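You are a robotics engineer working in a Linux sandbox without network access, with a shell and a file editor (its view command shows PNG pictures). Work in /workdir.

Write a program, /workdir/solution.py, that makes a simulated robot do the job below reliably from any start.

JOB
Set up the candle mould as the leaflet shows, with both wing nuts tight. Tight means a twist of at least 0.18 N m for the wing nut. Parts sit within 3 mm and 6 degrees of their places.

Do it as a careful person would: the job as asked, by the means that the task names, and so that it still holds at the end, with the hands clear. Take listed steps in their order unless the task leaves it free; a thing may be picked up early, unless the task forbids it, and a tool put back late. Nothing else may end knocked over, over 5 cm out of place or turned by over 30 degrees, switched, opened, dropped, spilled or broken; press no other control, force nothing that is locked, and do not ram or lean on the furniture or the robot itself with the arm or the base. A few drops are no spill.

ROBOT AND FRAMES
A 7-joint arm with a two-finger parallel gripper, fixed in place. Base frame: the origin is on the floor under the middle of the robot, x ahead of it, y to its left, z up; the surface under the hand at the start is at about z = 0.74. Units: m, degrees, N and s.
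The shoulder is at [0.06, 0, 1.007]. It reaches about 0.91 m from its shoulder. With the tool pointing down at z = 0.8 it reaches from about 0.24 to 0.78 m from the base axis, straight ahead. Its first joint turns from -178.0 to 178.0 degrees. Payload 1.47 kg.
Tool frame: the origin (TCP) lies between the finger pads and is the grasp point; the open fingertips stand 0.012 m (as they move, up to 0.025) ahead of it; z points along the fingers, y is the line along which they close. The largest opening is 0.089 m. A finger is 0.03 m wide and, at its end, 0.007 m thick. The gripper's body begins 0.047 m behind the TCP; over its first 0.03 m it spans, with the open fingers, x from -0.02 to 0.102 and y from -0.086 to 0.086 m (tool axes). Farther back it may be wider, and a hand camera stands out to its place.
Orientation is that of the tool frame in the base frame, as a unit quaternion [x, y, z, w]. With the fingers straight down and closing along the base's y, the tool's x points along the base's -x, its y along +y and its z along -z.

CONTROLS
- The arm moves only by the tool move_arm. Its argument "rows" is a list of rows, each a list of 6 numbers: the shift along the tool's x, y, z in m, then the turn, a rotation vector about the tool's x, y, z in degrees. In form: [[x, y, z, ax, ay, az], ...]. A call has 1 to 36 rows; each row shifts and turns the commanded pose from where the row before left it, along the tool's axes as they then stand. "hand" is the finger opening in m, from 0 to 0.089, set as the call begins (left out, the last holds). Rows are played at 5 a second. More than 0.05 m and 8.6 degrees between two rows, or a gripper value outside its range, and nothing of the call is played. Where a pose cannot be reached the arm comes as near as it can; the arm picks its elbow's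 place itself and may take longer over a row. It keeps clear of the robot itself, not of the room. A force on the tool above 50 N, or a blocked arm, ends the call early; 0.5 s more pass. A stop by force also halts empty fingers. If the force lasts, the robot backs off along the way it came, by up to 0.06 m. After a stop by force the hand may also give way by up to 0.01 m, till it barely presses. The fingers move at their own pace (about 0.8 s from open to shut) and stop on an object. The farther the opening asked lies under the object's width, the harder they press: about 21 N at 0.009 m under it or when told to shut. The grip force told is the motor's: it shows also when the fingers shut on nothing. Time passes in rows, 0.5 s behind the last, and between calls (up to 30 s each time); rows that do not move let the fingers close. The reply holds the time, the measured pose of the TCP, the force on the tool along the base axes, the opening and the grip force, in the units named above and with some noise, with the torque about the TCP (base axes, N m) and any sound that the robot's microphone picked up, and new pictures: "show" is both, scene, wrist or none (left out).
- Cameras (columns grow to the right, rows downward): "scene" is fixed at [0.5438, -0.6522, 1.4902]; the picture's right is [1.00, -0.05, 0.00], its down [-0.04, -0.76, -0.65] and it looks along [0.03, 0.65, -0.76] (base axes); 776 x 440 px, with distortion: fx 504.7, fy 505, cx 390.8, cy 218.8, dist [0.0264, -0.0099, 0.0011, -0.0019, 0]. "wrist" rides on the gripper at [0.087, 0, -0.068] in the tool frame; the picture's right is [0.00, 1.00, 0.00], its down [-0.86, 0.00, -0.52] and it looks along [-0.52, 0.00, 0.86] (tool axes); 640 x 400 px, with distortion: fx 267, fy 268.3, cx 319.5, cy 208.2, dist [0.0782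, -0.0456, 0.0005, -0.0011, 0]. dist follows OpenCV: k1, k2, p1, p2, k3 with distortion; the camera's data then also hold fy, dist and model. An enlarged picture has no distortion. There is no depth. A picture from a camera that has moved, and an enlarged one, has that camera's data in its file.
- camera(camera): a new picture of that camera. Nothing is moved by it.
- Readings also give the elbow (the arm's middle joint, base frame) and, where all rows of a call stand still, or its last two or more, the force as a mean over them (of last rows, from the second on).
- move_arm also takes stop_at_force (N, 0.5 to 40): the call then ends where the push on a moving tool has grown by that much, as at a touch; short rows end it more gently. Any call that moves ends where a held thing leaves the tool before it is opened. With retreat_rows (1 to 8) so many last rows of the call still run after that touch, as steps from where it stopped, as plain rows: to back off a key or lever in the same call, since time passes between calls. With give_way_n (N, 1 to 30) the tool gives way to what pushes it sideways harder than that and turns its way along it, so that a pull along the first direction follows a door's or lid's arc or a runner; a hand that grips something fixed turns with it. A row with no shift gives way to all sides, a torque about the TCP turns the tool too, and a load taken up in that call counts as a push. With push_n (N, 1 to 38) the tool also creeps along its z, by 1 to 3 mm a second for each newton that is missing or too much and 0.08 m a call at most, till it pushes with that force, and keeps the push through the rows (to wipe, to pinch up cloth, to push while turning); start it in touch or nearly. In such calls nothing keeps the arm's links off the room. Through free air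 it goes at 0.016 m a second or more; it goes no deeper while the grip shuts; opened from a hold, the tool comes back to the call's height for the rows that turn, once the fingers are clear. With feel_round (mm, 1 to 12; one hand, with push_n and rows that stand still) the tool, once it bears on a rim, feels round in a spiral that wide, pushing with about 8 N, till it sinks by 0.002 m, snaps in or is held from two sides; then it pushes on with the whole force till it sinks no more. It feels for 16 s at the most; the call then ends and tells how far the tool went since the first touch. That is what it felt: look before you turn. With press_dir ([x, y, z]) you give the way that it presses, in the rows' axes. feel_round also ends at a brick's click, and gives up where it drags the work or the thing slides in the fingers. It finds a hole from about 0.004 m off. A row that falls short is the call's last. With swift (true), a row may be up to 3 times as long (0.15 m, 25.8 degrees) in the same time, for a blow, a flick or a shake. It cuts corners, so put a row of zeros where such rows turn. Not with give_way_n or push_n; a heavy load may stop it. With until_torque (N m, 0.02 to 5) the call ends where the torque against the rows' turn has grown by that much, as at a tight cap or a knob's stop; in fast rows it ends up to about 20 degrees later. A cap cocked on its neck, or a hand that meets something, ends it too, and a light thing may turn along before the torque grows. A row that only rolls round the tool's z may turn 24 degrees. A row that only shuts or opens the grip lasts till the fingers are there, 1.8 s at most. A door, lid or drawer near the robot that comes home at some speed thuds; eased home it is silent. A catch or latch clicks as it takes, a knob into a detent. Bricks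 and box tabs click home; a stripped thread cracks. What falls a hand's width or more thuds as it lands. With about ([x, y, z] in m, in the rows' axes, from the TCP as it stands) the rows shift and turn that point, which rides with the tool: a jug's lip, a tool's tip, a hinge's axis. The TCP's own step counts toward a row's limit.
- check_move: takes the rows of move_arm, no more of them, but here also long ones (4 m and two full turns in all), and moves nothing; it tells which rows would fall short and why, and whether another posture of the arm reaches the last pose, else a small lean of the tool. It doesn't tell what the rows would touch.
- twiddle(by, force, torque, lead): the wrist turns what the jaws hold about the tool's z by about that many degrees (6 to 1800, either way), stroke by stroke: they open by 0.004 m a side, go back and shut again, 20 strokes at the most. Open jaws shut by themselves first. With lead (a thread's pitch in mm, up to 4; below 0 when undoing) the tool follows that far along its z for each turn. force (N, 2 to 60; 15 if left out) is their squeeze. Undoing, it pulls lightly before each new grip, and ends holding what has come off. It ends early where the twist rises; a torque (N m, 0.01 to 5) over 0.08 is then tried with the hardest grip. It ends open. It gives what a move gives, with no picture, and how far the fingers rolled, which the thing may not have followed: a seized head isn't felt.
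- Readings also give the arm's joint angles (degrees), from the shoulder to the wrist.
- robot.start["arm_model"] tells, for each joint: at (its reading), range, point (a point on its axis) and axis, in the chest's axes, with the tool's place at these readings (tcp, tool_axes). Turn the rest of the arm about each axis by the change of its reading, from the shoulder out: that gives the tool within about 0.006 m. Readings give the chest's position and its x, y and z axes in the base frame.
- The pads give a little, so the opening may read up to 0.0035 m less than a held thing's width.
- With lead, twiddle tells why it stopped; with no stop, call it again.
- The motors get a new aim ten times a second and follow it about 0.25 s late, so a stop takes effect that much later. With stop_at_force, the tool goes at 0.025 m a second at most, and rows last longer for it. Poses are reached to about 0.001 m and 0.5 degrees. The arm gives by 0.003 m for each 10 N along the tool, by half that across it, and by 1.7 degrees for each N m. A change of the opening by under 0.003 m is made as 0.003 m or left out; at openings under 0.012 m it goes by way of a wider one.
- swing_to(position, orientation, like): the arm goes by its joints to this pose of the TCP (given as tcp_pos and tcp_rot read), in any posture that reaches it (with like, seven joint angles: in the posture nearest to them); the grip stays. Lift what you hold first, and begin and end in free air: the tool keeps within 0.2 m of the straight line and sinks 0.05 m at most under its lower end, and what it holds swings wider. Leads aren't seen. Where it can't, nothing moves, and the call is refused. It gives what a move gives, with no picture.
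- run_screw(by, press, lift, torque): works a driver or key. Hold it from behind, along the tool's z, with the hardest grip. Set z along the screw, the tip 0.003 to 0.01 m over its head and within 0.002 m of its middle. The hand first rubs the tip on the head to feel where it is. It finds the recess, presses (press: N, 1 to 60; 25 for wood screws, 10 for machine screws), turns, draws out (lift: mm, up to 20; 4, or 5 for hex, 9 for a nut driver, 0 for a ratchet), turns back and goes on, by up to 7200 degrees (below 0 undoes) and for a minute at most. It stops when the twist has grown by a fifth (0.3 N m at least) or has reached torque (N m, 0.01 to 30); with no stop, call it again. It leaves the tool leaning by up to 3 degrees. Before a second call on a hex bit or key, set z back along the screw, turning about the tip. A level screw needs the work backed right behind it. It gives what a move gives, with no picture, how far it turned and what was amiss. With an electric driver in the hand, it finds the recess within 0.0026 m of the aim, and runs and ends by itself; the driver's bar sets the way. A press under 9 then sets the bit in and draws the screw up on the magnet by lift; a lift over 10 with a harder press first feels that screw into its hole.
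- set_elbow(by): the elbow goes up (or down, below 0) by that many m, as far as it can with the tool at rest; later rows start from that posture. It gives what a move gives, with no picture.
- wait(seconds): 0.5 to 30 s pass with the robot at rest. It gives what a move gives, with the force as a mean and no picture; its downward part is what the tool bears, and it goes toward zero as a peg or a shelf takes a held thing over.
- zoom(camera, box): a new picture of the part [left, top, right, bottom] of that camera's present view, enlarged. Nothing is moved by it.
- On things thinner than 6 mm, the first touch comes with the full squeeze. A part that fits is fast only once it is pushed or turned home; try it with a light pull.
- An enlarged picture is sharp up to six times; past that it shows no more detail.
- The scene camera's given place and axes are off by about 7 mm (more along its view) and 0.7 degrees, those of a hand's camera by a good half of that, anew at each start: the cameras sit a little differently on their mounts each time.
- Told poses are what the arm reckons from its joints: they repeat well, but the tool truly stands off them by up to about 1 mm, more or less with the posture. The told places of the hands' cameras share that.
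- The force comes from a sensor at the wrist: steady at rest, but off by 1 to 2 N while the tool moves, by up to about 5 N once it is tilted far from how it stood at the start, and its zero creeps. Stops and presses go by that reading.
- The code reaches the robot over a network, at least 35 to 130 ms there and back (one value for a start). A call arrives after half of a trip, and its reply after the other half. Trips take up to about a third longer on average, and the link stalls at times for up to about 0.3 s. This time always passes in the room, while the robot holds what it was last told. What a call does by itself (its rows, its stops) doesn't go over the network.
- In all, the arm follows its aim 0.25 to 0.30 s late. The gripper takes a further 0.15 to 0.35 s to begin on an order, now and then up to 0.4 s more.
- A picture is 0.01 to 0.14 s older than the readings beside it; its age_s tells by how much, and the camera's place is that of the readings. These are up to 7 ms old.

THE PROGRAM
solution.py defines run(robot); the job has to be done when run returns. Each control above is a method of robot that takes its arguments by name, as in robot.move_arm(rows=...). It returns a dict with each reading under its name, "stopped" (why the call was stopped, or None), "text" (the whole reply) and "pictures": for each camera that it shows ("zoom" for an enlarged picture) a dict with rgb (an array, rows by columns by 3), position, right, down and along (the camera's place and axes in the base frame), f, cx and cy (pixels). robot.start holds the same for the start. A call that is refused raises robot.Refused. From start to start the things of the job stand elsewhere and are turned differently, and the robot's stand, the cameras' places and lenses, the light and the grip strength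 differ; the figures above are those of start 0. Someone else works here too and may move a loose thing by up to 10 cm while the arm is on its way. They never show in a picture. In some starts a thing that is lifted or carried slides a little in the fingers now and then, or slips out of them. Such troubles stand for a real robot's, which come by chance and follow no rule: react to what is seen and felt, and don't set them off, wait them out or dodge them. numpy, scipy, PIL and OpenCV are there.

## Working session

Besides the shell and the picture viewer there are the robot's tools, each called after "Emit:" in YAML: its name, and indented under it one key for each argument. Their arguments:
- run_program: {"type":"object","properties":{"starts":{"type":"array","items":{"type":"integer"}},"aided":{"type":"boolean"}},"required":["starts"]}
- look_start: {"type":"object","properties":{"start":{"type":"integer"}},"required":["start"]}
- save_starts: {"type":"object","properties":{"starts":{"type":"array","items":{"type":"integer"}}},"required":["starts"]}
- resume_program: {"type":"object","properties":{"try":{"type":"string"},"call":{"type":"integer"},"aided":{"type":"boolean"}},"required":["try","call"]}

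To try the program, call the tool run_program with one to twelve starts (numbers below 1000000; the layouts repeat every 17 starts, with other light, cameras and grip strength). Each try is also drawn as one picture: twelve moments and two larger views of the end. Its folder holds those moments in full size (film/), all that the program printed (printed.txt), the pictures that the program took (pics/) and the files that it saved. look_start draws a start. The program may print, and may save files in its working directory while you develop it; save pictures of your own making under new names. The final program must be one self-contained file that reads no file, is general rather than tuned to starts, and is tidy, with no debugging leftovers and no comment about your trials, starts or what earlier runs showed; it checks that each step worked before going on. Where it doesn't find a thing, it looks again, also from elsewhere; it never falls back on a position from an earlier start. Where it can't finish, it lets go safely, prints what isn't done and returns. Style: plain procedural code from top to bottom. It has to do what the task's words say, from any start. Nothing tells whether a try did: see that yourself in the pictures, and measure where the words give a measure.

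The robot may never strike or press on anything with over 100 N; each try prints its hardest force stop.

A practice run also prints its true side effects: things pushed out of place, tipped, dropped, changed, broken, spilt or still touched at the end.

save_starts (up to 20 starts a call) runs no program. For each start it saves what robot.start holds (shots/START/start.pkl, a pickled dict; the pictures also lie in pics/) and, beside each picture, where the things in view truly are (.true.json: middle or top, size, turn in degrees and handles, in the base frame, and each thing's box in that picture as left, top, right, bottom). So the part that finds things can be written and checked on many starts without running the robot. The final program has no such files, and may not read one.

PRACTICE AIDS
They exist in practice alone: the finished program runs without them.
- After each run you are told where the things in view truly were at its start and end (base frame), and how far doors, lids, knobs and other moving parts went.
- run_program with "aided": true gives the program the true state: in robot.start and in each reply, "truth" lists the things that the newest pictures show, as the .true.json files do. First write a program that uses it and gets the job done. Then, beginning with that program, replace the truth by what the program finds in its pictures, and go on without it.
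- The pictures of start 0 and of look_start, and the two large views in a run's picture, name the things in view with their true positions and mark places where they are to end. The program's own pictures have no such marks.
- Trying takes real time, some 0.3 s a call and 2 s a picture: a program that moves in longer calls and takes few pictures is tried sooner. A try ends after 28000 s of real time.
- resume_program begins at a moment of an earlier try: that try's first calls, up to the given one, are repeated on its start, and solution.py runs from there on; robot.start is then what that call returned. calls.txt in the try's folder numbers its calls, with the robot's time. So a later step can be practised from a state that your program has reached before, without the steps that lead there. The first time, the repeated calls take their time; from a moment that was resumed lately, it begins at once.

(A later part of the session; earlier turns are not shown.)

```bash
cd /workdir && cat src/a_models.py src/b_vision.py
```

```text
"""Sets up the candle mould: seals, wick pins, tubes, bridge, wing nuts.

Poses are 4x4 matrices in the base frame, in metres; model sizes are in millimetres.
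Every thing is found by fitting its model's edges to pictures of the wrist camera.
"""
from itertools import product

import cv2
import numpy as np
from scipy.ndimage import maximum_filter1d
from scipy.spatial.transform import Rotation

inv = np.linalg.inv
norm = np.linalg.norm

TABLE = 0.74
PLATE = 0.015                            # the top of the mould's plate above the table
SHOULDER = np.array([0.06, 0.0, 1.007])
SIDES = {'round': 32, 'square': 4, 'six-sided': 6}
SEAT_X = {'round': -68, 'square': 0, 'six-sided': 68}
STUD_X = (-119, 119)
STEPS = ('seal', 'pin', 'tube', 'bridge', 'nut')
NUTS = ('first nut', 'second nut')
LEAN = 60                                # the leaflet's slope
LENS = np.array([0.087, 0.0, -0.068])    # the wrist camera in the tool frame
UP = np.array([0.0, 0.0, 1.0])
HOME = np.array([[1, 0, 0, 0.5], [0, -1, 0, 0], [0, 0, -1, 1.05], [0, 0, 0, 1.0]])
TABLE_TOP = np.array([[0.31, -0.68, TABLE], [0.97, 0.70, TABLE]])
MAP_CELL = 0.004
ON_TABLE = (10, 10, 0.1, 0.1, 0.1, 20)   # a fit's play in mm and degrees
ANYHOW = (10, 10, 10, 10, 10, 20)
VIEWS = ((0, 10), (80, 45), (-80, 45), (0, 50))   # headings and leans from which a lost thing is looked for
SEEN, FOUND, SURE = 0.4, 0.5, 0.65       # a picture's support that confirms a thing, finds it anew, ends all doubt
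ABOVE_PIN = 0.12                         # a tube this far above its seal is clear of the pin
PITCH = 0.001                            # the studs' thread
TWIST = 0.48                             # N m to which the nuts are turned

S = {}       # the robot, its last reading, the commanded pose, the camera's correction
THINGS = {}  # name: kind, pose, and whether it is seated on the mould


# ---------------------------------------------------------------- geometry

def shift(x=0.0, y=0.0, z=0.0):
    T = np.eye(4)
    T[:3, 3] = x, y, z
    return T


def turn(x=0.0, y=0.0, z=0.0):
    T = np.eye(4)
    T[:3, :3] = Rotation.from_rotvec([x, y, z], degrees=True).as_matrix()
    return T


def apply(T, P):
    return P @ np.swapaxes(T[..., :3, :3], -1, -2) + (T[:3, 3] if T.ndim == 2 else T[..., None, :3, 3])


def placed(T, p):
    T = T.copy()
    T[:3, 3] = p
    return T


def unit(v):
    return v / np.maximum(norm(v, axis=-1, keepdims=True), 1e-12)


def rotvec(T):
    return Rotation.from_matrix(T[:3, :3]).as_rotvec(degrees=True)


def angle(a, b, axis):
    return np.degrees(np.arctan2((np.cross(a, b) * axis).sum(-1), (a * b).sum(-1)))


def tilt(T):
    return np.degrees(np.arccos(np.clip(T[..., 2, 2], -1, 1)))


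def azimuth(p):
    return np.degrees(np.arctan2(p[1] - SHOULDER[1], p[0] - SHOULDER[0]))


# ---------------------------------------------------------------- models

def lathe(profile, n, x=0):
    """A closed (apothem, height) profile swept round an n-gon: vertices and quads."""
    k = 1 / np.cos(np.pi / n) if n <= 6 else 1.0
    angles = (np.arange(n) + 0.5 * (n == 4)) * 2 * np.pi / n
    V = [[x + k * r * np.cos(a), k * r * np.sin(a), z] for r, z in profile for a in angles]
    m = len(profile)
    F = [[i * n + j, i * n + (j + 1) % n, (i + 1) % m * n + (j + 1) % n, (i + 1) % m * n + j]
         for i in range(m) for j in range(n)]
    return np.array(V), np.array(F)


def ring(inner, outer, low, high, n, x=0):
    return lathe([(inner, low), (outer, low), (outer, high), (inner, high)], n, x)


def box(xs, ys, zs):
    (x0, x1), (y0, y1) = sorted(xs), sorted(ys)
    V = [[x, y, z] for z in sorted(zs) for x, y in ((x0, y0), (x1, y0), (x1, y1), (x0, y1))]
    return np.array(V, float), np.array([[3, 2, 1, 0], [4, 5, 6, 7], [0, 1, 5, 4],
                                         [1, 2, 6, 5], [2, 3, 7, 6], [3, 0, 4, 7]])


def wing(side):
    outline = [(6.3, 2.5), (15.8, 5.4), (19.6, 12), (18.7, 18.7), (13.2, 19.6), (6.1, 8.7)]
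    V = [[side * x, side * y, z] for y in (-2.25, 2.25) for x, z in outline]
    F = [[j, j + 6, (j + 1) % 6 + 6, (j + 1) % 6] for j in range(6)]
    return np.array(V), np.array(F + [[0, 1, 2, 3], [0, 3, 4, 5], [9, 8, 7, 6], [11, 10, 9, 6]])


def hole_mark(radius, z, x):
    return ring(radius, radius + 0.01, z - 0.01, z + 0.01, 16, x)


def mesh(pieces):
    starts = np.cumsum([0] + [len(V) for V, _ in pieces])
    V = np.vstack([V for V, _ in pieces]) / 1000
    F = np.vstack([F + s for (_, F), s in zip(pieces, starts)])
    N = np.cross(V[F[:, 2]] - V[F[:, 0]], V[F[:, 3]] - V[F[:, 1]])
    F, N = F[norm(N, axis=1) > 1e-12], unit(N[norm(N, axis=1) > 1e-12])
    faces_at = {}
    for i, face in enumerate(F.tolist()):
        for a, b in zip(face, face[1:] + face[:1]):
            faces_at.setdefault((min(a, b), max(a, b)), []).append(i)
    E = np.array([[*ends, faces[0], faces[-1]] for ends, faces in faces_at.items()])
    E = E[norm(V[E[:, 0]] - V[E[:, 1]], axis=1) > 1e-4]
    sharp = (N[E[:, 2]] * N[E[:, 3]]).sum(1) < np.cos(np.radians(25))
    return dict(V=V, F=F, N=N, E=E, sharp=sharp, pieces=np.split(V, starts[1:-1]),
                middle=(V.min(0) + V.max(0)) / 2, radius=norm(np.ptp(V, axis=0)) / 2)


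def surface(m, gap):
    """Points over a mesh's faces, at most gap apart."""
    points = []
    for a, b, c, d in m['V'][m['F']]:
        u = np.linspace(0, 1, 2 + int(max(norm(b - a), norm(c - d)) / gap))[:, None, None]
        v = np.linspace(0, 1, 2 + int(max(norm(d - a), norm(c - b)) / gap))[:, None]
        points.append(((a + u * (b - a)) * (1 - v) + (d + u * (c - d)) * v).reshape(-1, 3))
    points = np.vstack(points)
    return points[np.unique(np.round(points * 2 / gap), axis=0, return_index=True)[1]]


def spread(tilts, spins):
    return [turn(x=a) @ turn(z=b) for a in tilts for b in spins]


def model(pieces, rests, period, leans=()):
    """rests: the ways it lies on the table, the usual one first; period: its symmetry in yaw;
    leans: samples of the ways it may lie on other things."""
    m = mesh(pieces)
    m['rests'] = [shift(z=-apply(T, m['V'])[:, 2].min()) @ placed(T, -apply(T, m['middle']) * [1, 1, 0])
                  if i or period == 0 else T for i, T in enumerate(rests)]
    m['leans'] = [placed(T, -apply(T, m['middle'])) for T in leans]
    return dict(m, period=period or 360, fine=surface(m, 0.002), coarse=surface(m, 0.008))


def build_models():
    upright = np.eye(4)
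    stud = [(0, 15), (3, 15), (3, 138), (2.4, 139), (0, 139)]
    shaft = [(0, 15), (2.4, 15), (2.4, 100), (0.75, 106), (0, 106)]
    V, F = box((0, 297), (-210, 210), (-1, 0))
    models = {
        'base': model([box((-134.5, 134.5), (-42, 42), (3, 15))]
                      + [ring(24.4, 27.1, 15, 21.2, SIDES[s], SEAT_X[s]) for s in SIDES]
                      + [lathe(stud, 16, x) for x in STUD_X], [upright], 360),
        'stud': model([lathe([(0, 125), (3, 125), *stud[2:]], 24)], [upright], 10),
        'leaflet': model([(apply(turn(y=-LEAN), V) + [0, 0, 4], F)], [upright], 360),
        'block': model([box((-75, 75), (-22, 22), (0, 16))], [upright], 180),
        'bridge': model([box((-132.8, 132.8), (-10, 10), (0, 14))]
                        + [hole_mark(3.4, z, x) for x in (*STUD_X, *SEAT_X.values()) for z in (0, 14)],
                        [upright, turn(x=90)], 180,
                        [turn(y=a) @ turn(x=b) for a in range(0, 33, 4) for b in range(0, 180, 30)]),
        'pin': model([lathe(shaft, 16), ring(0, 9, 12, 15, 24), ring(0, 2.4, 0, 12, 16)],
                     [turn(y=95.2)], 0, spread(range(0, 121, 8), [0])),
        'nut': model([ring(3.3, 8, 0, 9, 24), wing(1), wing(-1)],
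                     [turn(x=90), turn(x=118.5), turn(x=90) @ turn(z=17), turn(x=90) @ turn(z=-17),
                      upright, turn(x=180)], 0, spread(range(0, 181, 18), range(0, 180, 18)))}
    seal = [(2.75, 0), (23, 0), (23, 16), (19.6, 16), (19.6, 21), (17.6, 25), (4.15, 25), (2.75, 23)]
    for shape, n in SIDES.items():
        period = 360 // n if n <= 6 else 10
        models[shape + ' seal'] = model([lathe(seal, n)], [upright, turn(x=180), turn(x=90)], period,
                                        spread(range(0, 181, 15), range(0, period, 15)))
        models[shape + ' tube'] = model([ring(20.05, 22.95, 0, 80, n)], [upright, turn(x=90)], period,
                                        spread(range(0, 91, 10), range(0, period, 15)))
    return models


MODELS = build_models()


def reach_of_tips(width):
    """How far the fingertips stand ahead of the TCP at this opening."""
    return np.sqrt(0.055 ** 2 - (width / 2 - 0.009) ** 2) - 0.030


def hand_model(width):
    key = 'hand', round(width * 1000)
    if key not in MODELS:
        y, tip = key[1] / 2, 1000 * reach_of_tips(width)
        pieces = [box((-33, 33), (-52, 52), (-150, -60)), box((-26, 26), (-40, 40), (-60, -47)),
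                  box((-53, -28), (-17, 17), (-125, -83))]
        for s in (-1, 1):
            pieces += [box((-15, 15), (s * y, s * (y + 7.5)), (tip - 18, tip)),
                       box((-16, 16), (s * y, s * (y + 14)), (tip - 42, tip - 18)),
                       box((-17, 17), (s * y, s * (y + 23)), (tip - 54, tip - 42)),
                       box((-17, 17), (s * y, s * (y + 34)), (tip - 70, tip - 54)),
                       box((-13, 13), (s * 20, s * (56 + 0.68 * y)), (-100, tip - 61))]
        camera = [box((68, 106), (-19, 19), (-90, -50)), box((30, 80), (-8, 8), (-125, -82)),
                  ring(0, 46, -270, -140, 12)]
        whole = mesh(pieces + camera)
        MODELS[key] = dict(mesh(pieces), corners=whole['V'], coarse=surface(whole, 0.008))
    return MODELS[key]


# ---------------------------------------------------------------- fitting models to pictures

def picture_record(view, tool, riders):
    """A picture made ready for edge work; riders are the meshes and poses of the hand and its load."""
    told = np.eye(4)
    told[:3] = np.array([view['right'], view['down'], view['along'], view['position']]).T
    image = cv2.GaussianBlur(np.log(view['rgb'].astype(np.float32) + 25), (0, 0), 0.9)
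    grain = np.median(norm(image[:, 2:] - image[:, :-2], axis=2)) / 2
    return dict(image=image, floor=max(0.005, 2 * grain), tool=tool, mount=inv(tool) @ told,
                riders=riders, f=view['f'], centre=np.array([view['cx'], view['cy']]))


def camera_pose(pic):
    return pic['tool'] @ S['mount_error'] @ pic['mount']


def project(pic, P):
    Q = apply(inv(camera_pose(pic)), P)
    return Q[..., :2] / np.maximum(Q[..., 2:], 0.01) * pic['f'] + pic['centre']


def hidden(m, eye, P):
    """Which of the points P the mesh hides from the eye, all in the mesh's frame."""
    height = ((eye - m['V'][m['F'][:, 0]]) * m['N']).sum(1)
    corners, rays = m['V'][m['F'][height > 0]] - eye, P - eye
    behind = rays @ m['N'][height > 0].T + height[height > 0] < -1.5e-4
    for i in range(4):
        behind &= rays @ np.cross(corners[:, i], corners[:, (i + 1) % 4]).T <= 1e-14
    return behind.any(1)


def outline(m, eye, gap):
    """Points on the edges of a mesh that the eye sees, gap radians apart, and the edges' directions."""
    V, E = m['V'], m['E']
    front = ((eye - V[m['F'][:, 0]]) * m['N']).sum(1) > 0
    a, b = front[E[:, 2]], front[E[:, 3]]
    E = E[(a != b) | (a & b & m['sharp'])]
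    start, step = V[E[:, 0]], V[E[:, 1]] - V[E[:, 0]]
    ends = np.cumsum(norm(unit(start - eye) - unit(start + step - eye), axis=1))
    at = np.arange(gap / 2, ends[-1], gap)
    i = np.searchsorted(ends, at)
    P = start[i] + step[i] * (1 - (ends[i] - at) / np.diff(ends, prepend=0)[i])[:, None]
    seen = ~hidden(m, eye, P)
    return P[seen], unit(step[i][seen])


def visible_edges(pic, model, pose, covers):
    """The thing's edge points that the picture shows: places, pixels and normals in the picture."""
    eye = camera_pose(pic)[:3, 3]
    P, D = outline(model, apply(inv(pose), eye), 4 / pic['f'])
    P, D = apply(pose, P), D @ pose[:3, :3].T
    u = project(pic, P)
    seen = ((u > 5) & (u < np.array(pic['image'].shape[1::-1]) - 6)).all(1)
    for m, T in pic['riders'] + covers:
        to_middle, rays = apply(T, m['middle']) - eye, unit(P - eye)
        near = seen & (norm(np.cross(rays, to_middle), axis=1) < m['radius'])
        if near.any():
            seen[near] = ~hidden(m, apply(inv(T), eye), apply(inv(T), P[near]))
    return P[seen], u[seen], unit(project(pic, P + 1e-4 * D) - u)[seen, ::-1] * [1, -1]


def nearest_edges(pic, u, normals, reach):
    """Looks along each normal for the picture's edge: its offset in pixels and a weight."""
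    k = np.arange(-reach - 2, reach + 3)
    profile = 0
    for aside in (-2, 0, 2):
        xy = (u + aside * normals[:, ::-1] * [1, -1])[:, None] + k[:, None] * normals[:, None]
        profile = profile + cv2.remap(pic['image'], xy.astype(np.float32), None, cv2.INTER_LINEAR,
                                      borderMode=cv2.BORDER_REPLICATE) / 3
    slope = norm(profile[:, 2:] - profile[:, :-2], axis=2) / 2
    mid, k = slope[:, 1:-1], k[2:-2]
    weight = (mid >= slope[:, :-2]) * (mid > slope[:, 2:]) * mid ** 2 / (mid ** 2 + (2 * pic['floor']) ** 2)
    i, j = np.arange(len(u)), np.argmax(weight * mid ** 0.25 * np.exp(-1.4 * (k / reach) ** 2), axis=1)
    left, top, right = slope[i, j], slope[i, j + 1], slope[i, j + 2]
    between = np.clip(0.5 * (left - right) / np.minimum(left - 2 * top + right, -1e-9), -0.5, 0.5)
    return k[j] + between, weight[i, j]


def twist(step, frame):
    """The motion that shifts by step[:3] mm and turns by step[3:] degrees in the frame."""
    return frame @ shift(*step[:3] / 1000) @ turn(*step[3:]) @ inv(frame)


def covering(*but):
    return [(MODELS[t['kind']], t['pose']) for name, t in THINGS.items()
            if name not in but and t['pose'] is not None]


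def fit(pics, kind, pose, play, span, covers, frame=None, mount_play=None):
    """Moves the pose, by about play (mm and degrees, in the frame or about the thing's middle), till the model's
    edges lie on the pictures' edges, which may be span metres away. With mount_play the camera's mount is fitted too.
    Returns the pose and the share of its visible edges that the pictures bear out."""
    sigma, moved = np.array([*play, *(mount_play or [1e-4] * 6)], float), np.zeros(12)
    for part in (1, 1, 0.6, 0.4, 0.25, 0.15, 0.1, 0.05):
        J, offsets, weights, scales = [], [], [], []
        axes = shift(*apply(pose, MODELS[kind]['middle'])) if frame is None else frame
        for pic in pics:
            P, u, normals = visible_edges(pic, MODELS[kind], pose, covers)
            if len(P) < 5:
                continue
            camera = camera_pose(pic)
            Q = apply(inv(camera), P)
            reach = int(np.clip(span * part * pic['f'] / np.median(Q[:, 2]), 2, 40))
            offset, weight = nearest_edges(pic, u, normals, reach)
            g = np.column_stack([normals, -(normals * Q[:, :2]).sum(1) / Q[:, 2]]) * pic['f'] / Q[:, 2:]
            g = g @ camera[:3, :3].T
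            A, B = axes[:3, :3], pic['tool'][:3, :3]
            J.append(np.hstack([g @ A / 1000, np.radians(np.cross(P - axes[:3, 3], g) @ A),
                                -g @ B / 1000, -np.radians(np.cross(P - camera[:3, 3], g) @ B)]))
            offsets.append(offset)
            weights.append(weight)
            scales.append(np.full(len(P), max(0.7, reach / 4)))
        if not J:
            return pose, 0.0
        J, offsets, weights, scales = map(np.concatenate, (J, offsets, weights, scales))
        step = np.zeros(12)
        for width in (3, 2, 1.5, 1, 1):
            w = 0.1 * weights / scales ** 2 / (1 + ((offsets - J @ step) / scales / width) ** 2)
            step = np.linalg.solve(J.T @ (J * w[:, None]) + np.diag(sigma ** -2),
                                   J.T @ (w * offsets) - moved / sigma ** 2)
        moved += step
        pose = twist(step[:6], axes) @ pose
        if mount_play:
            S['mount_error'] = twist(step[6:], shift(*LENS)) @ S['mount_error']
    return pose, support(pics, kind, pose, covers)[0]


def support(pics, kind, pose, covers):
    """The share of the thing's visible edge points at which the pictures have a like edge, and their number."""
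    agree = []
    for pic in pics:
        P, u, normals = visible_edges(pic, MODELS[kind], pose, covers)
        if len(P) >= 5:
            slack = max(1.0, 0.0005 * pic['f'] / norm(P.mean(0) - camera_pose(pic)[:3, 3]))
            offset, weight = nearest_edges(pic, u, normals, int(slack) + 1)
            at = (u + offset[:, None] * normals)[None].astype(np.float32)
            c, s = cv2.remap(edge_field(pic), at, None, cv2.INTER_LINEAR)[0].T
            along = (c * (normals[:, 0] ** 2 - normals[:, 1] ** 2) + s * 2 * normals.prod(1)) / (np.hypot(c, s) + 1e-9)
            agree.append(weight * (abs(offset) < slack + 0.3) * np.clip(2 * along - 0.7, 0, 1))
    agree = np.concatenate(agree or [[]])
    return agree.sum() / (len(agree) + 10), len(agree)


# ---------------------------------------------------------------- searching for things

def edge_field(pic):
    """The picture's colour gradient with its angle doubled, so that opposite gradients agree."""
    if 'field' not in pic:
        gx, gy = (cv2.Sobel(pic['image'], cv2.CV_32F, *d) / 8 for d in ((1, 0), (0, 1)))
        pic['field'] = np.dstack([(gx * gx - gy * gy).sum(2), 2 * (gx * gy).sum(2)])
    return pic['field']


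def unexplained(pic, covers):
    """The picture without the edges of the known things."""
    known = np.zeros(pic['image'].shape[:2], np.uint8)
    for m, T in covers:
        P, u, _ = visible_edges(pic, m, T, covers)
        for distance, pixel in zip(norm(P - camera_pose(pic)[:3, 3], axis=1), u.round().astype(int).tolist()):
            cv2.circle(known, pixel, int(2.8 + 0.0007 * pic['f'] / distance), 1, -1)
    return dict(pic, field=edge_field(pic) * (1 - known[..., None]))


def brass_only(pic):
    """The picture without the edges that have nothing as yellow as brass beside them."""
    colour = np.exp(pic['image']) - 20
    brass = (colour[..., :2].min(2) - colour[..., 2]) / colour.max(2) > 0.31
    return dict(pic, field=edge_field(pic) * cv2.dilate(brass.astype(np.uint8), np.ones((5, 5)))[..., None])


def edge_rays(pic, covers, level):
    """The mask of what the known things leave to be seen of a level, and the rays to the edges in it."""
    field = edge_field(pic)
    size = np.sqrt(norm(field, axis=2))
    free = np.zeros(size.shape, np.uint8)
    free[3:-3, 3:-3] = 1
    for m, T in pic['riders'] + covers:
        for P in (apply(T, piece) for piece in m['pieces']):
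            if P[:, 2].max() > level + 0.003:
                hull = cv2.convexHull(np.clip(project(pic, P), -1e4, 1e4).astype(np.int32))
                cv2.fillConvexPoly(free, hull, 0)
                cv2.polylines(free, [hull], True, 0, 4)
    y, x = np.nonzero(free * (size > pic['floor']))
    angle = np.arctan2(field[y, x, 1], field[y, x, 0]) / 2
    dx, dy = np.round(np.cos(angle)).astype(int), np.round(np.sin(angle)).astype(int)
    ridge = (size[y, x] >= size[y + dy, x + dx]) & (size[y, x] > size[y - dy, x - dx])
    x, y, angle = x[ridge], y[ridge], angle[ridge]
    camera = camera_pose(pic)
    rays = [np.column_stack([(np.column_stack(u) - pic['centre']) / pic['f'], np.ones(len(x))]) @ camera[:3, :3].T
            for u in ((x, y), (x - np.sin(angle), y + np.cos(angle)))]
    weight = size[y, x] ** 2 / (size[y, x] ** 2 + (2.5 * pic['floor']) ** 2)
    ok = rays[0][:, 2] < -0.3
    return dict(pic=pic, free=free, eye=camera[:3, 3], weight=weight[ok], rays=[r[ok] / r[ok, 2:] for r in rays])


def from_above(pic, image, corner, shape, cell, z):
    """An image of the picture's size, laid onto a grid at the level z."""
    lens = np.array([[pic['f'], 0, pic['centre'][0]], [0, pic['f'], pic['centre'][1]], [0, 0, 1]])
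    grid = np.array([[0, cell, corner[0]], [cell, 0, corner[1]], [0, 0, z], [0, 0, 1]])
    return cv2.warpPerspective(image, lens @ inv(camera_pose(pic))[:3] @ grid, shape[::-1],
                               flags=cv2.WARP_INVERSE_MAP | cv2.INTER_LINEAR)


def edge_layer(views, corner, shape, cell, z):
    """The views' edges laid onto the level z: per cell, the mean of their doubled directions."""
    total, seen = np.zeros((*shape, 2), np.float32), np.zeros(shape, np.float32)
    for view in views:
        a, b = (view['eye'][:2] + r[:, :2] * (z - view['eye'][2]) for r in view['rays'])
        i, d = np.round((a - corner) / cell).astype(int), (b - a) @ [1, 1j]
        ok = ((i >= 0) & (i < shape)).all(1)
        vote = (view['weight'] * d * d / abs(d) / cell)[ok]
        layer = np.dstack([np.bincount(i[ok] @ [shape[1], 1], v, shape[0] * shape[1]).reshape(shape)
                           for v in (vote.real, vote.imag)]).astype(np.float32)
        layer = cv2.GaussianBlur(layer, (0, 0), 1.0) * 3.5
        free = from_above(view['pic'], view['free'], corner, shape, cell, z)
        total += layer * (free / np.maximum(1, norm(layer, axis=2)))[..., None]
        seen += free
    return np.moveaxis(total / (seen + 0.7)[..., None], 2, 0).copy()


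def top_views(m, rests, cell):
    """The model's edges as seen from above, for each rest and yaw: the pose, edge points and directions in twelfths."""
    for rest in rests:
        P, D = outline(m, apply(inv(rest), np.array([0.0007, 0.0011, 10])), max(0.002, m['radius'] / 14) / 10)
        P, D = apply(rest, P), D @ rest[:3, :3].T
        P, heading = P[P[:, 2] < 0.1], np.degrees(np.arctan2(D[:, 1], D[:, 0]))[P[:, 2] < 0.1]
        period = m['period'] if abs(rest[2, 2]) > 0.999 else 360
        step = min(15, np.degrees(2 * cell / norm(P[:, :2], axis=1).max()))
        for yaw in np.linspace(0, period, int(np.ceil(period / step)), endpoint=False):
            yield turn(z=yaw) @ rest, apply(turn(z=yaw), P), np.round((heading + yaw) / 15).astype(int) % 12


def likely_poses(pics, kind, rests, low, high, cell, covers, count):
    """Slides the model's top views through the box from low to high; returns a spread of the best poses."""
    m, step = MODELS[kind], np.array([cell, cell, 2 * cell])
    templates = [(pose, np.round(P / step).astype(int), D) for pose, P, D in top_views(m, rests, cell)]
    cells = np.vstack([t[1] for t in templates])
    first, size = cells.min(0), np.maximum(1, np.ceil((np.array(high) - low) / step)).astype(int)
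    corner, shape = low + first * step, tuple(int(n) for n in size + np.ptp(cells, axis=0))
    views, doubled = [edge_rays(pic, covers, low[2]) for pic in pics], np.radians(30 * np.arange(12))
    match = np.zeros((12, shape[2], *shape[:2]), np.int16)
    for k in np.unique(np.unique(cells[:, 2] - first[2])[:, None] + np.arange(size[2])):
        layer = edge_layer(views, corner[:2], shape[:2], cell, corner[2] + k * step[2])
        match[:, k] = 64 * np.tensordot(np.float32([np.cos(doubled), np.sin(doubled)]).T, layer, 1)
    poses, scores, apart = [], [], max(2, int(0.01 / cell))
    for pose, cells, directions in templates:
        score = np.zeros(size[[2, 0, 1]], np.int16)
        for (i, j, k), d in zip((cells - first).tolist(), directions.tolist()):
            score += match[d, k:k + size[2], i:i + size[0], j:j + size[1]]
        score[apply(pose, m['V'])[:, 2].min() + low[2] + step[2] * np.arange(1, size[2] + 1) < S['table'] - 0.002] = 0
        for _ in range(3):
            k, i, j = np.unravel_index(np.argmax(score), score.shape)
            poses.append(placed(pose, pose[:3, 3] + low + step * (i, j, k)))
            scores.append(max(1, score[k, i, j]) / len(cells))
            score[:, max(0, i - apart):i + apart + 1, max(0, j - apart):j + apart + 1] = 0
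    marks = apply(np.array(poses), np.vstack([m['middle'], m['V'].min(0), m['V'].max(0)]))
    found, scores = [], np.array(scores)
    for _ in range(count):
        best = np.argmax(scores)
        found.append(poses[best])
        distance = norm(marks - marks[best], axis=2)
        scores *= np.where(distance[:, 0] < 0.012, 0.8, 1) * (distance.max(1) > 3 * cell)
    return found


def blobs(pics, low, high, covers, count):
    """Places on the table where edges of all directions crowd together, as on a small unknown thing."""
    cell = 0.002
    shape = tuple(int(n) for n in (np.array(high) - low)[:2] / cell)
    total, seen = np.zeros(shape, np.float32), np.zeros(shape, np.float32)
    for pic in pics:
        free, image = (from_above(pic, a, low, shape, cell, S['table'] + 0.008)
                       for a in (edge_rays(pic, covers, S['table'])['free'], pic['image']))
        gx, gy = (cv2.Sobel(image, cv2.CV_32F, *d) / 8 for d in ((1, 0), (0, 1)))
        z = ((gx + 1j * gy) ** 2).sum(2)
        z *= cv2.erode(free, np.ones((3, 3))) / (abs(z) + 0.03 ** 2)
        size, c, s, share = (cv2.GaussianBlur(a.astype(np.float32), (0, 0), 4) for a in (abs(z), z.real, z.imag, free))
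        total += size - np.hypot(c, s)
        seen += share
    score = total / (seen + 0.7)
    score -= 1.5 * cv2.GaussianBlur(score, (0, 0), 20)
    places = []
    for _ in range(count):
        i, j = np.unravel_index(np.argmax(score), shape)
        places.append(np.array([low[0] + i * cell, low[1] + j * cell, S['table']]))
        score[max(0, i - 14):i + 15, max(0, j - 14):j + 15] = -1
    return places
```

```bash
cd /workdir && cat build.sh dbg.py torture.py lg.sh ed.py fin.py tv.py; ls runs | tail -30
```

```text
cat src/a_models.py src/b_vision.py src/c_motion.py src/d_plan.py src/e_seek.py src/f_task.py > solution.py
[ "$1" = dbg ] && cat dbg.py >> solution.py
[ "$1" = tort ] && cat dbg.py torture.py >> solution.py && echo "_P=dict($2);_MAX=$3" >> solution.py
python -c "import ast;ast.parse(open('solution.py').read())"; wc -l solution.py


# ================= debugging wrapper (not part of the final program)
import pickle as _pk, time as _tm, traceback as _tb, os as _os
np.set_printoptions(suppress=True, precision=2, linewidth=200)
_TR = [None]; _L = open('log.txt', 'w'); _N = [0, 0]; _PICS = []; _depth = [0]
def _log(*a):
    print(f"{_N[1]:4d} {S.get('reply', {}).get('time', 0):6.1f}", '  ' * _depth[0], *a, file=_L, flush=True)
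def _fmt(a):
    if isinstance(a, np.ndarray) and a.shape == (4, 4): return f"T{(a[:3,3]*1e3).round(1)} tilt{tilt(a):.1f} yaw{np.degrees(np.arctan2(a[1,0],a[0,0])):.1f}"
    if isinstance(a, np.ndarray): return str((a * 1e3).round(1)) if a.size < 5 else 'arr'
    if isinstance(a, dict):
        return ('pic%d' % a['n']) if 'image' in a else str({k: (round(float(v), 3)) for k, v in a.items() if k in ('cost', 'total', 'width')}) + a.get('use', '') + ('>seat' if 'seat' in a else '')
    if isinstance(a, (list, tuple)): return '[' + ' '.join(_fmt(b) for b in a[:4]) + ']'
    if isinstance(a, (float, np.floating)): return f'{a:.4f}'
    return str(a)
def _wrap(name, after=None, enter=True):
    f = globals()[name]
    def g(*a, **k):
        if enter: _log('>', name, *map(_fmt, a))
        _depth[0] += enter
        try: r = f(*a, **k)
        finally: _depth[0] -= enter
        if after: _log('<', name, *([] if enter else map(_fmt, a)), '=', _fmt(r), after(r, *a))
        return r
    globals()[name] = g
def _state(*a):
    r = S['reply']
    return f"z{S['tool'][2,3]*1e3:.1f} err{((S['tool']-S['aim'])[:3,3]*1e3).round(1)} F{r['ft_force']} w{S['width']} g{r['grip_force']} J{[int(v) for v in r['joint angles']]}"
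_pr = picture_record
def picture_record(view, tool, riders):
    p = _pr(view, tool, riders); p['n'] = _N[0]; _N[0] += 1; p['draw'] = view['rgb'][:, :, ::-1].copy()
    _os.makedirs('v', exist_ok=True); cv2.imwrite(f"v/{p['n']:03d}.jpg", p['draw'])
    _PICS.append(dict(n=p['n'], view={k: (cv2.imencode('.png', v)[1] if k == 'rgb' else v) for k, v in view.items()}, tool=tool, width=S['width'], held=S['held'] and dict(S['held']), things={k: dict(t) for k, t in THINGS.items()}, mount=S['mount_error'], table=S['table'], truth=_TR[0], call=_N[1]))
    return p
def _draw(pic, kind, pose, col, covers=[]):
    for u in visible_edges(pic, MODELS[kind], pose, covers)[1]: pic['draw'][int(round(u[1])), int(round(u[0]))] = col
    cv2.imwrite(f"v/{pic['n']:03d}.jpg", pic['draw'], [cv2.IMWRITE_JPEG_QUALITY, 92])
_fit = fit; _last = [None]
def fit(pics, kind, pose, *a, **k):
    r = _fit(pics, kind, pose, *a, **k); _last[0] = (pics, kind, pose, *r); return r
def _showfit(*a):
    pics, kind, p0, p1, share = _last[0]
    _draw(pics[-1], kind, p1, (0, 255, 255) if share > SEEN else (0, 0, 255), [])
    return f"pic{pics[-1]['n']} share {share:.2f} d{((p1-p0)[:3,3]*1e3).round(1)} r{rotvec(p1@inv(p0)).round(1)} {_fmt(p1)}"
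def _truth(name):
    key = name.split()[-1]
    return ' TRUE ' + ' '.join(f"{(np.array(t['centre'])*1e3).round(0)}" for t in (_TR[0] or []) if key in t['name'] and 'centre' in t)
_rf = refresh
def refresh(name, pics, play, span):
    r = _rf(name, pics, play, span); _log('refresh', name, _showfit()); return r
_wrap('measure_load', lambda r, pic: _showfit() + (f" held {(S['held']['pose'][:3,3]*1e3).round(1)} vs plan {((S['held']['pose']-inv(S['held']['grip']['pose']))[:3,3]*1e3).round(1)} {rotvec(S['held']['pose']@S['held']['grip']['pose']).round(1)}"), False)
_wrap('inspect', lambda r, name, p: _showfit() + (' -> ' + _fmt(THINGS[name]['pose']) if r else '') + _truth(name), False); _wrap('see_nut', _showfit)
for _n in ('sink', 'set_hand', 'travel'): _wrap(_n, _state, False)
for _n in ('pick', 'run_down', 'tighten'): _wrap(_n, lambda *a: '')
_wrap('look_over', lambda r, name: _fmt(list(seat_error(name))) if THINGS[name]['pose'] is not None else '', False)
_wrap('centre_on_stud', _showfit, False)
_wrap('find_base', lambda *a: f"{_fmt(THINGS['base']['pose'])} mount {((apply(S['mount_error'],LENS)-LENS)*1e3).round(1)} {rotvec(S['mount_error'])}")
_pp = print
def print(*a, **k):
    _pp(*a, **k)
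    if 'file' not in k: _log('PRINT', *a)
_wrap('hints', lambda *a: '', False)
for _n in ('insert', 'set_down', 'seek', 'press', 'put_aside', 'recover', 'unwind'): _wrap(_n)
_run = run
def run(robot):
    class R:
        start = robot.start; Refused = robot.Refused
        def __getattr__(self, n):
            def call(**k):
                _N[1] += 1; r = getattr(robot, n)(**k)
                if r.get('truth'): _TR[0] = r['truth']
                extra = [l for l in r['text'].split('\n') if 'sound' in l or 'out of reach' in l or 'heard' in l or 'left the' in l]
                if n == 'set_elbow': _log('elbow', k, r['joint angles'], r['elbow'])
                if extra or (r.get('stopped') and 'stop_at_force' not in k): _log('!!', r.get('stopped'), extra)
                if k.get('until_torque') or (n == 'move_arm' and len(k['rows']) == 3 and abs(k['rows'][1][5]) < 1e-3 and abs(k['rows'][0][5]) > 0.3 and abs(k['rows'][0][2]) < 1e-4 and 'hand' not in k and abs(k['rows'][0][5]) < 5.5): _log('tq', r['torque'], r['ft_force'], r['gripper_width'], r['joint angles'][6])
                return r
            return call
    t = _tm.process_time()
    try: _run(R())
    except Exception: _tb.print_exc(); _log(_tb.format_exc())
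    print('calls', _N[1], 'pics', _N[0], 'cpu', int(_tm.process_time() - t), 'time', S['reply']['time'], [n for n, t in THINGS.items() if t['onto'] and not t['done']], [THINGS[n]['tight'] for n in NUTS])
    _pk.dump(_PICS, open('pics.pkl', 'wb'))


# ================= practice only: opens the hand on the way, to exercise the recovery
_gl = glide; _dropped = {}; _rng = [None]
def glide(path, **o):
    h = S['held']
    if _rng[0] is None: _rng[0] = np.random.default_rng(int(abs(S['lens']['f']) * 1e4) % 100000)
    if h and len(path) > 8 and not h.get('rolled'):
        h['rolled'] = True
        if _rng[0].random() < _P.get(h['name'].split()[-1], 0) and sum(_dropped.values()) < _MAX and _dropped.get(h['name'], 0) < 1 + (h['name'] in NUTS) and h['grip']['use'] != 'spare':
            _dropped[h['name']] = _dropped.get(h['name'], 0) + 1
            k = int(_rng[0].integers(len(path) // 2, len(path) - 3))
            follow(list(path[:k])); follow(list(path[k:k + 4]), hand=min(0.088, S['width'] + 0.012))
            _log('TORTURE', h['name'], k, len(path), _fmt(S['tool']))
            follow([S['aim']] * 2, hand=h['grip']['shut']); check_grip()
            path = [*line(S["aim"], path[k + 3]), *path[k + 4:]]
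    return _gl(path, **o)
def fasten(names):
    for n in names: THINGS[n]['tight'] = 2
grep -E "^ *[0-9]+ +[0-9.]+ " runs/$1/log.txt | grep "${2:-> pick\|PRINT\|!!\|> seek\|inspect\|hints\|TORT\|> put_aside\|> set_down\|unwind}" | sed "s/'skew': 0.0, //; s/'width': //; s/the commanded pose.*//; s/ d\[.*->/ ->/" | cut -c1-${3:-170}
import glob
def rep(old,new):
    hits=[f for f in glob.glob('src/*.py') if old in open(f).read()]
    assert len(hits)==1 and open(hits[0]).read().count(old)==1,(hits,old)
    s=open(hits[0]).read();open(hits[0],'w').write(s.replace(old,new))
def fn(name,new):
    f=[f for f in glob.glob('src/*.py') if f'\ndef {name}(' in open(f).read()];assert len(f)==1,name
    s=open(f[0]).read();a=s.index(f'\ndef {name}(')+1
    b=s.find('\n\n\n',a); b=len(s)-1 if b<0 else b
    open(f[0],'w').write(s[:a]+new.strip('\n')+s[b:])
import re,sys,glob
for d in sorted(sum((glob.glob(f'runs/{a}*') for a in sys.argv[1:]),[])):
    L=open(d+'/log.txt').read().split('\n');t={};cur=None;big=[]
    for l in L:
        m=re.search(r'> tighten (\w+)',l)
        if m: cur=m.group(1)
        m=re.search(r'< tighten = ([-\d.]+)',l)
        if m: t.setdefault(cur,[]).append(round(float(m.group(1)),2))
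        m=re.search(r'< travel.*err\[(.*?)\] F\[(.*?)\]',l)
        if m and (max(abs(float(x)) for x in m.group(2).split(','))>4.5): big.append(l.split()[0])
    snd=[l.split()[0]+':'+re.sub(r'.*\[','',l)[:40] for l in L if 'sound' in l or 'heard' in l]
    print(d[5:],t,'force on travel at',big,snd[:4])
import pickle,sys,time
exec(''.join(open(f'src/{n}.py').read() for n in 'a_models b_vision c_motion d_plan e_seek f_task'.split()))
np.set_printoptions(suppress=True,precision=3,linewidth=200)
def load(s):
    P=pickle.load(open(f'data/{s}.pkl','rb'));T=P[-1];pics=[]
    for c in P[:-1]:
        tool=np.eye(4);tool[:3,3]=c['tool'][0];tool[:3,:3]=c['tool'][1]
        p=picture_record(c,tool,[(hand_model(c['w']),tool)]);p['rgb']=c['rgb'];pics.append(p)
    S['mount_error']=np.eye(4);S['table']=TABLE;THINGS.clear()
    return pics[:7],pics[7:],T
_runs={}
def runpic(run,n,state=True):
    if run not in _runs: _runs[run]=pickle.load(open(f'runs/{run}/pics.pkl','rb'))
    c=_runs[run][n];v=dict(c['view']);v['rgb']=cv2.imdecode(v['rgb'],1)
    if state:
        list_things()
        for k,t in c['things'].items(): THINGS[k].update(t)
        S.update(mount_error=c['mount'],table=c['table'],held=c['held'],width=c['width'],tool=c['tool'],aim=c['tool'])
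    r=[(hand_model(c['width']),c['tool'])]
    if c['held']: r.append((MODELS[c['things'][c['held']['name']]['kind']],c['tool']@c['held']['pose']))
    p=picture_record(v,c['tool'],r);p['rgb']=v['rgb'];p['truth']=c.get('truth');return p
def overlay(pics,items,out,nc=3,covers=[]):
    ims=[]
    for p in pics:
        a=p['rgb'][:,:,::-1].copy()
        for kind,pose in items:
            for u in visible_edges(p,MODELS[kind],pose,covers)[1]: a[int(round(u[1])),int(round(u[0]))]=(0,255,255)
        ims.append(a)
    while len(ims)%nc: ims.append(ims[0]*0)
    cv2.imwrite(out,np.vstack([np.hstack(ims[i:i+nc]) for i in range(0,len(ims),nc)]))
def yaw(T): return np.degrees(np.arctan2(T[1,0],T[0,0]))
def fmt(a): return f"T{(a[:3,3]*1e3).round(1)} tilt{tilt(a):.1f} yaw{yaw(a):.1f}"
029_start157
029_start158
029_start159
029_start160
029_start161
030_start161
031_start162
031_start163
031_start164
031_start165
031_start166
031_start167
031_start168
031_start169
032_start170
032_start171
032_start172
032_start173
032_start174
032_start175
032_start176
032_start177
033_start173
033_start175
033_start178
033_start179
033_start180
033_start181
033_start182
033_start183
```

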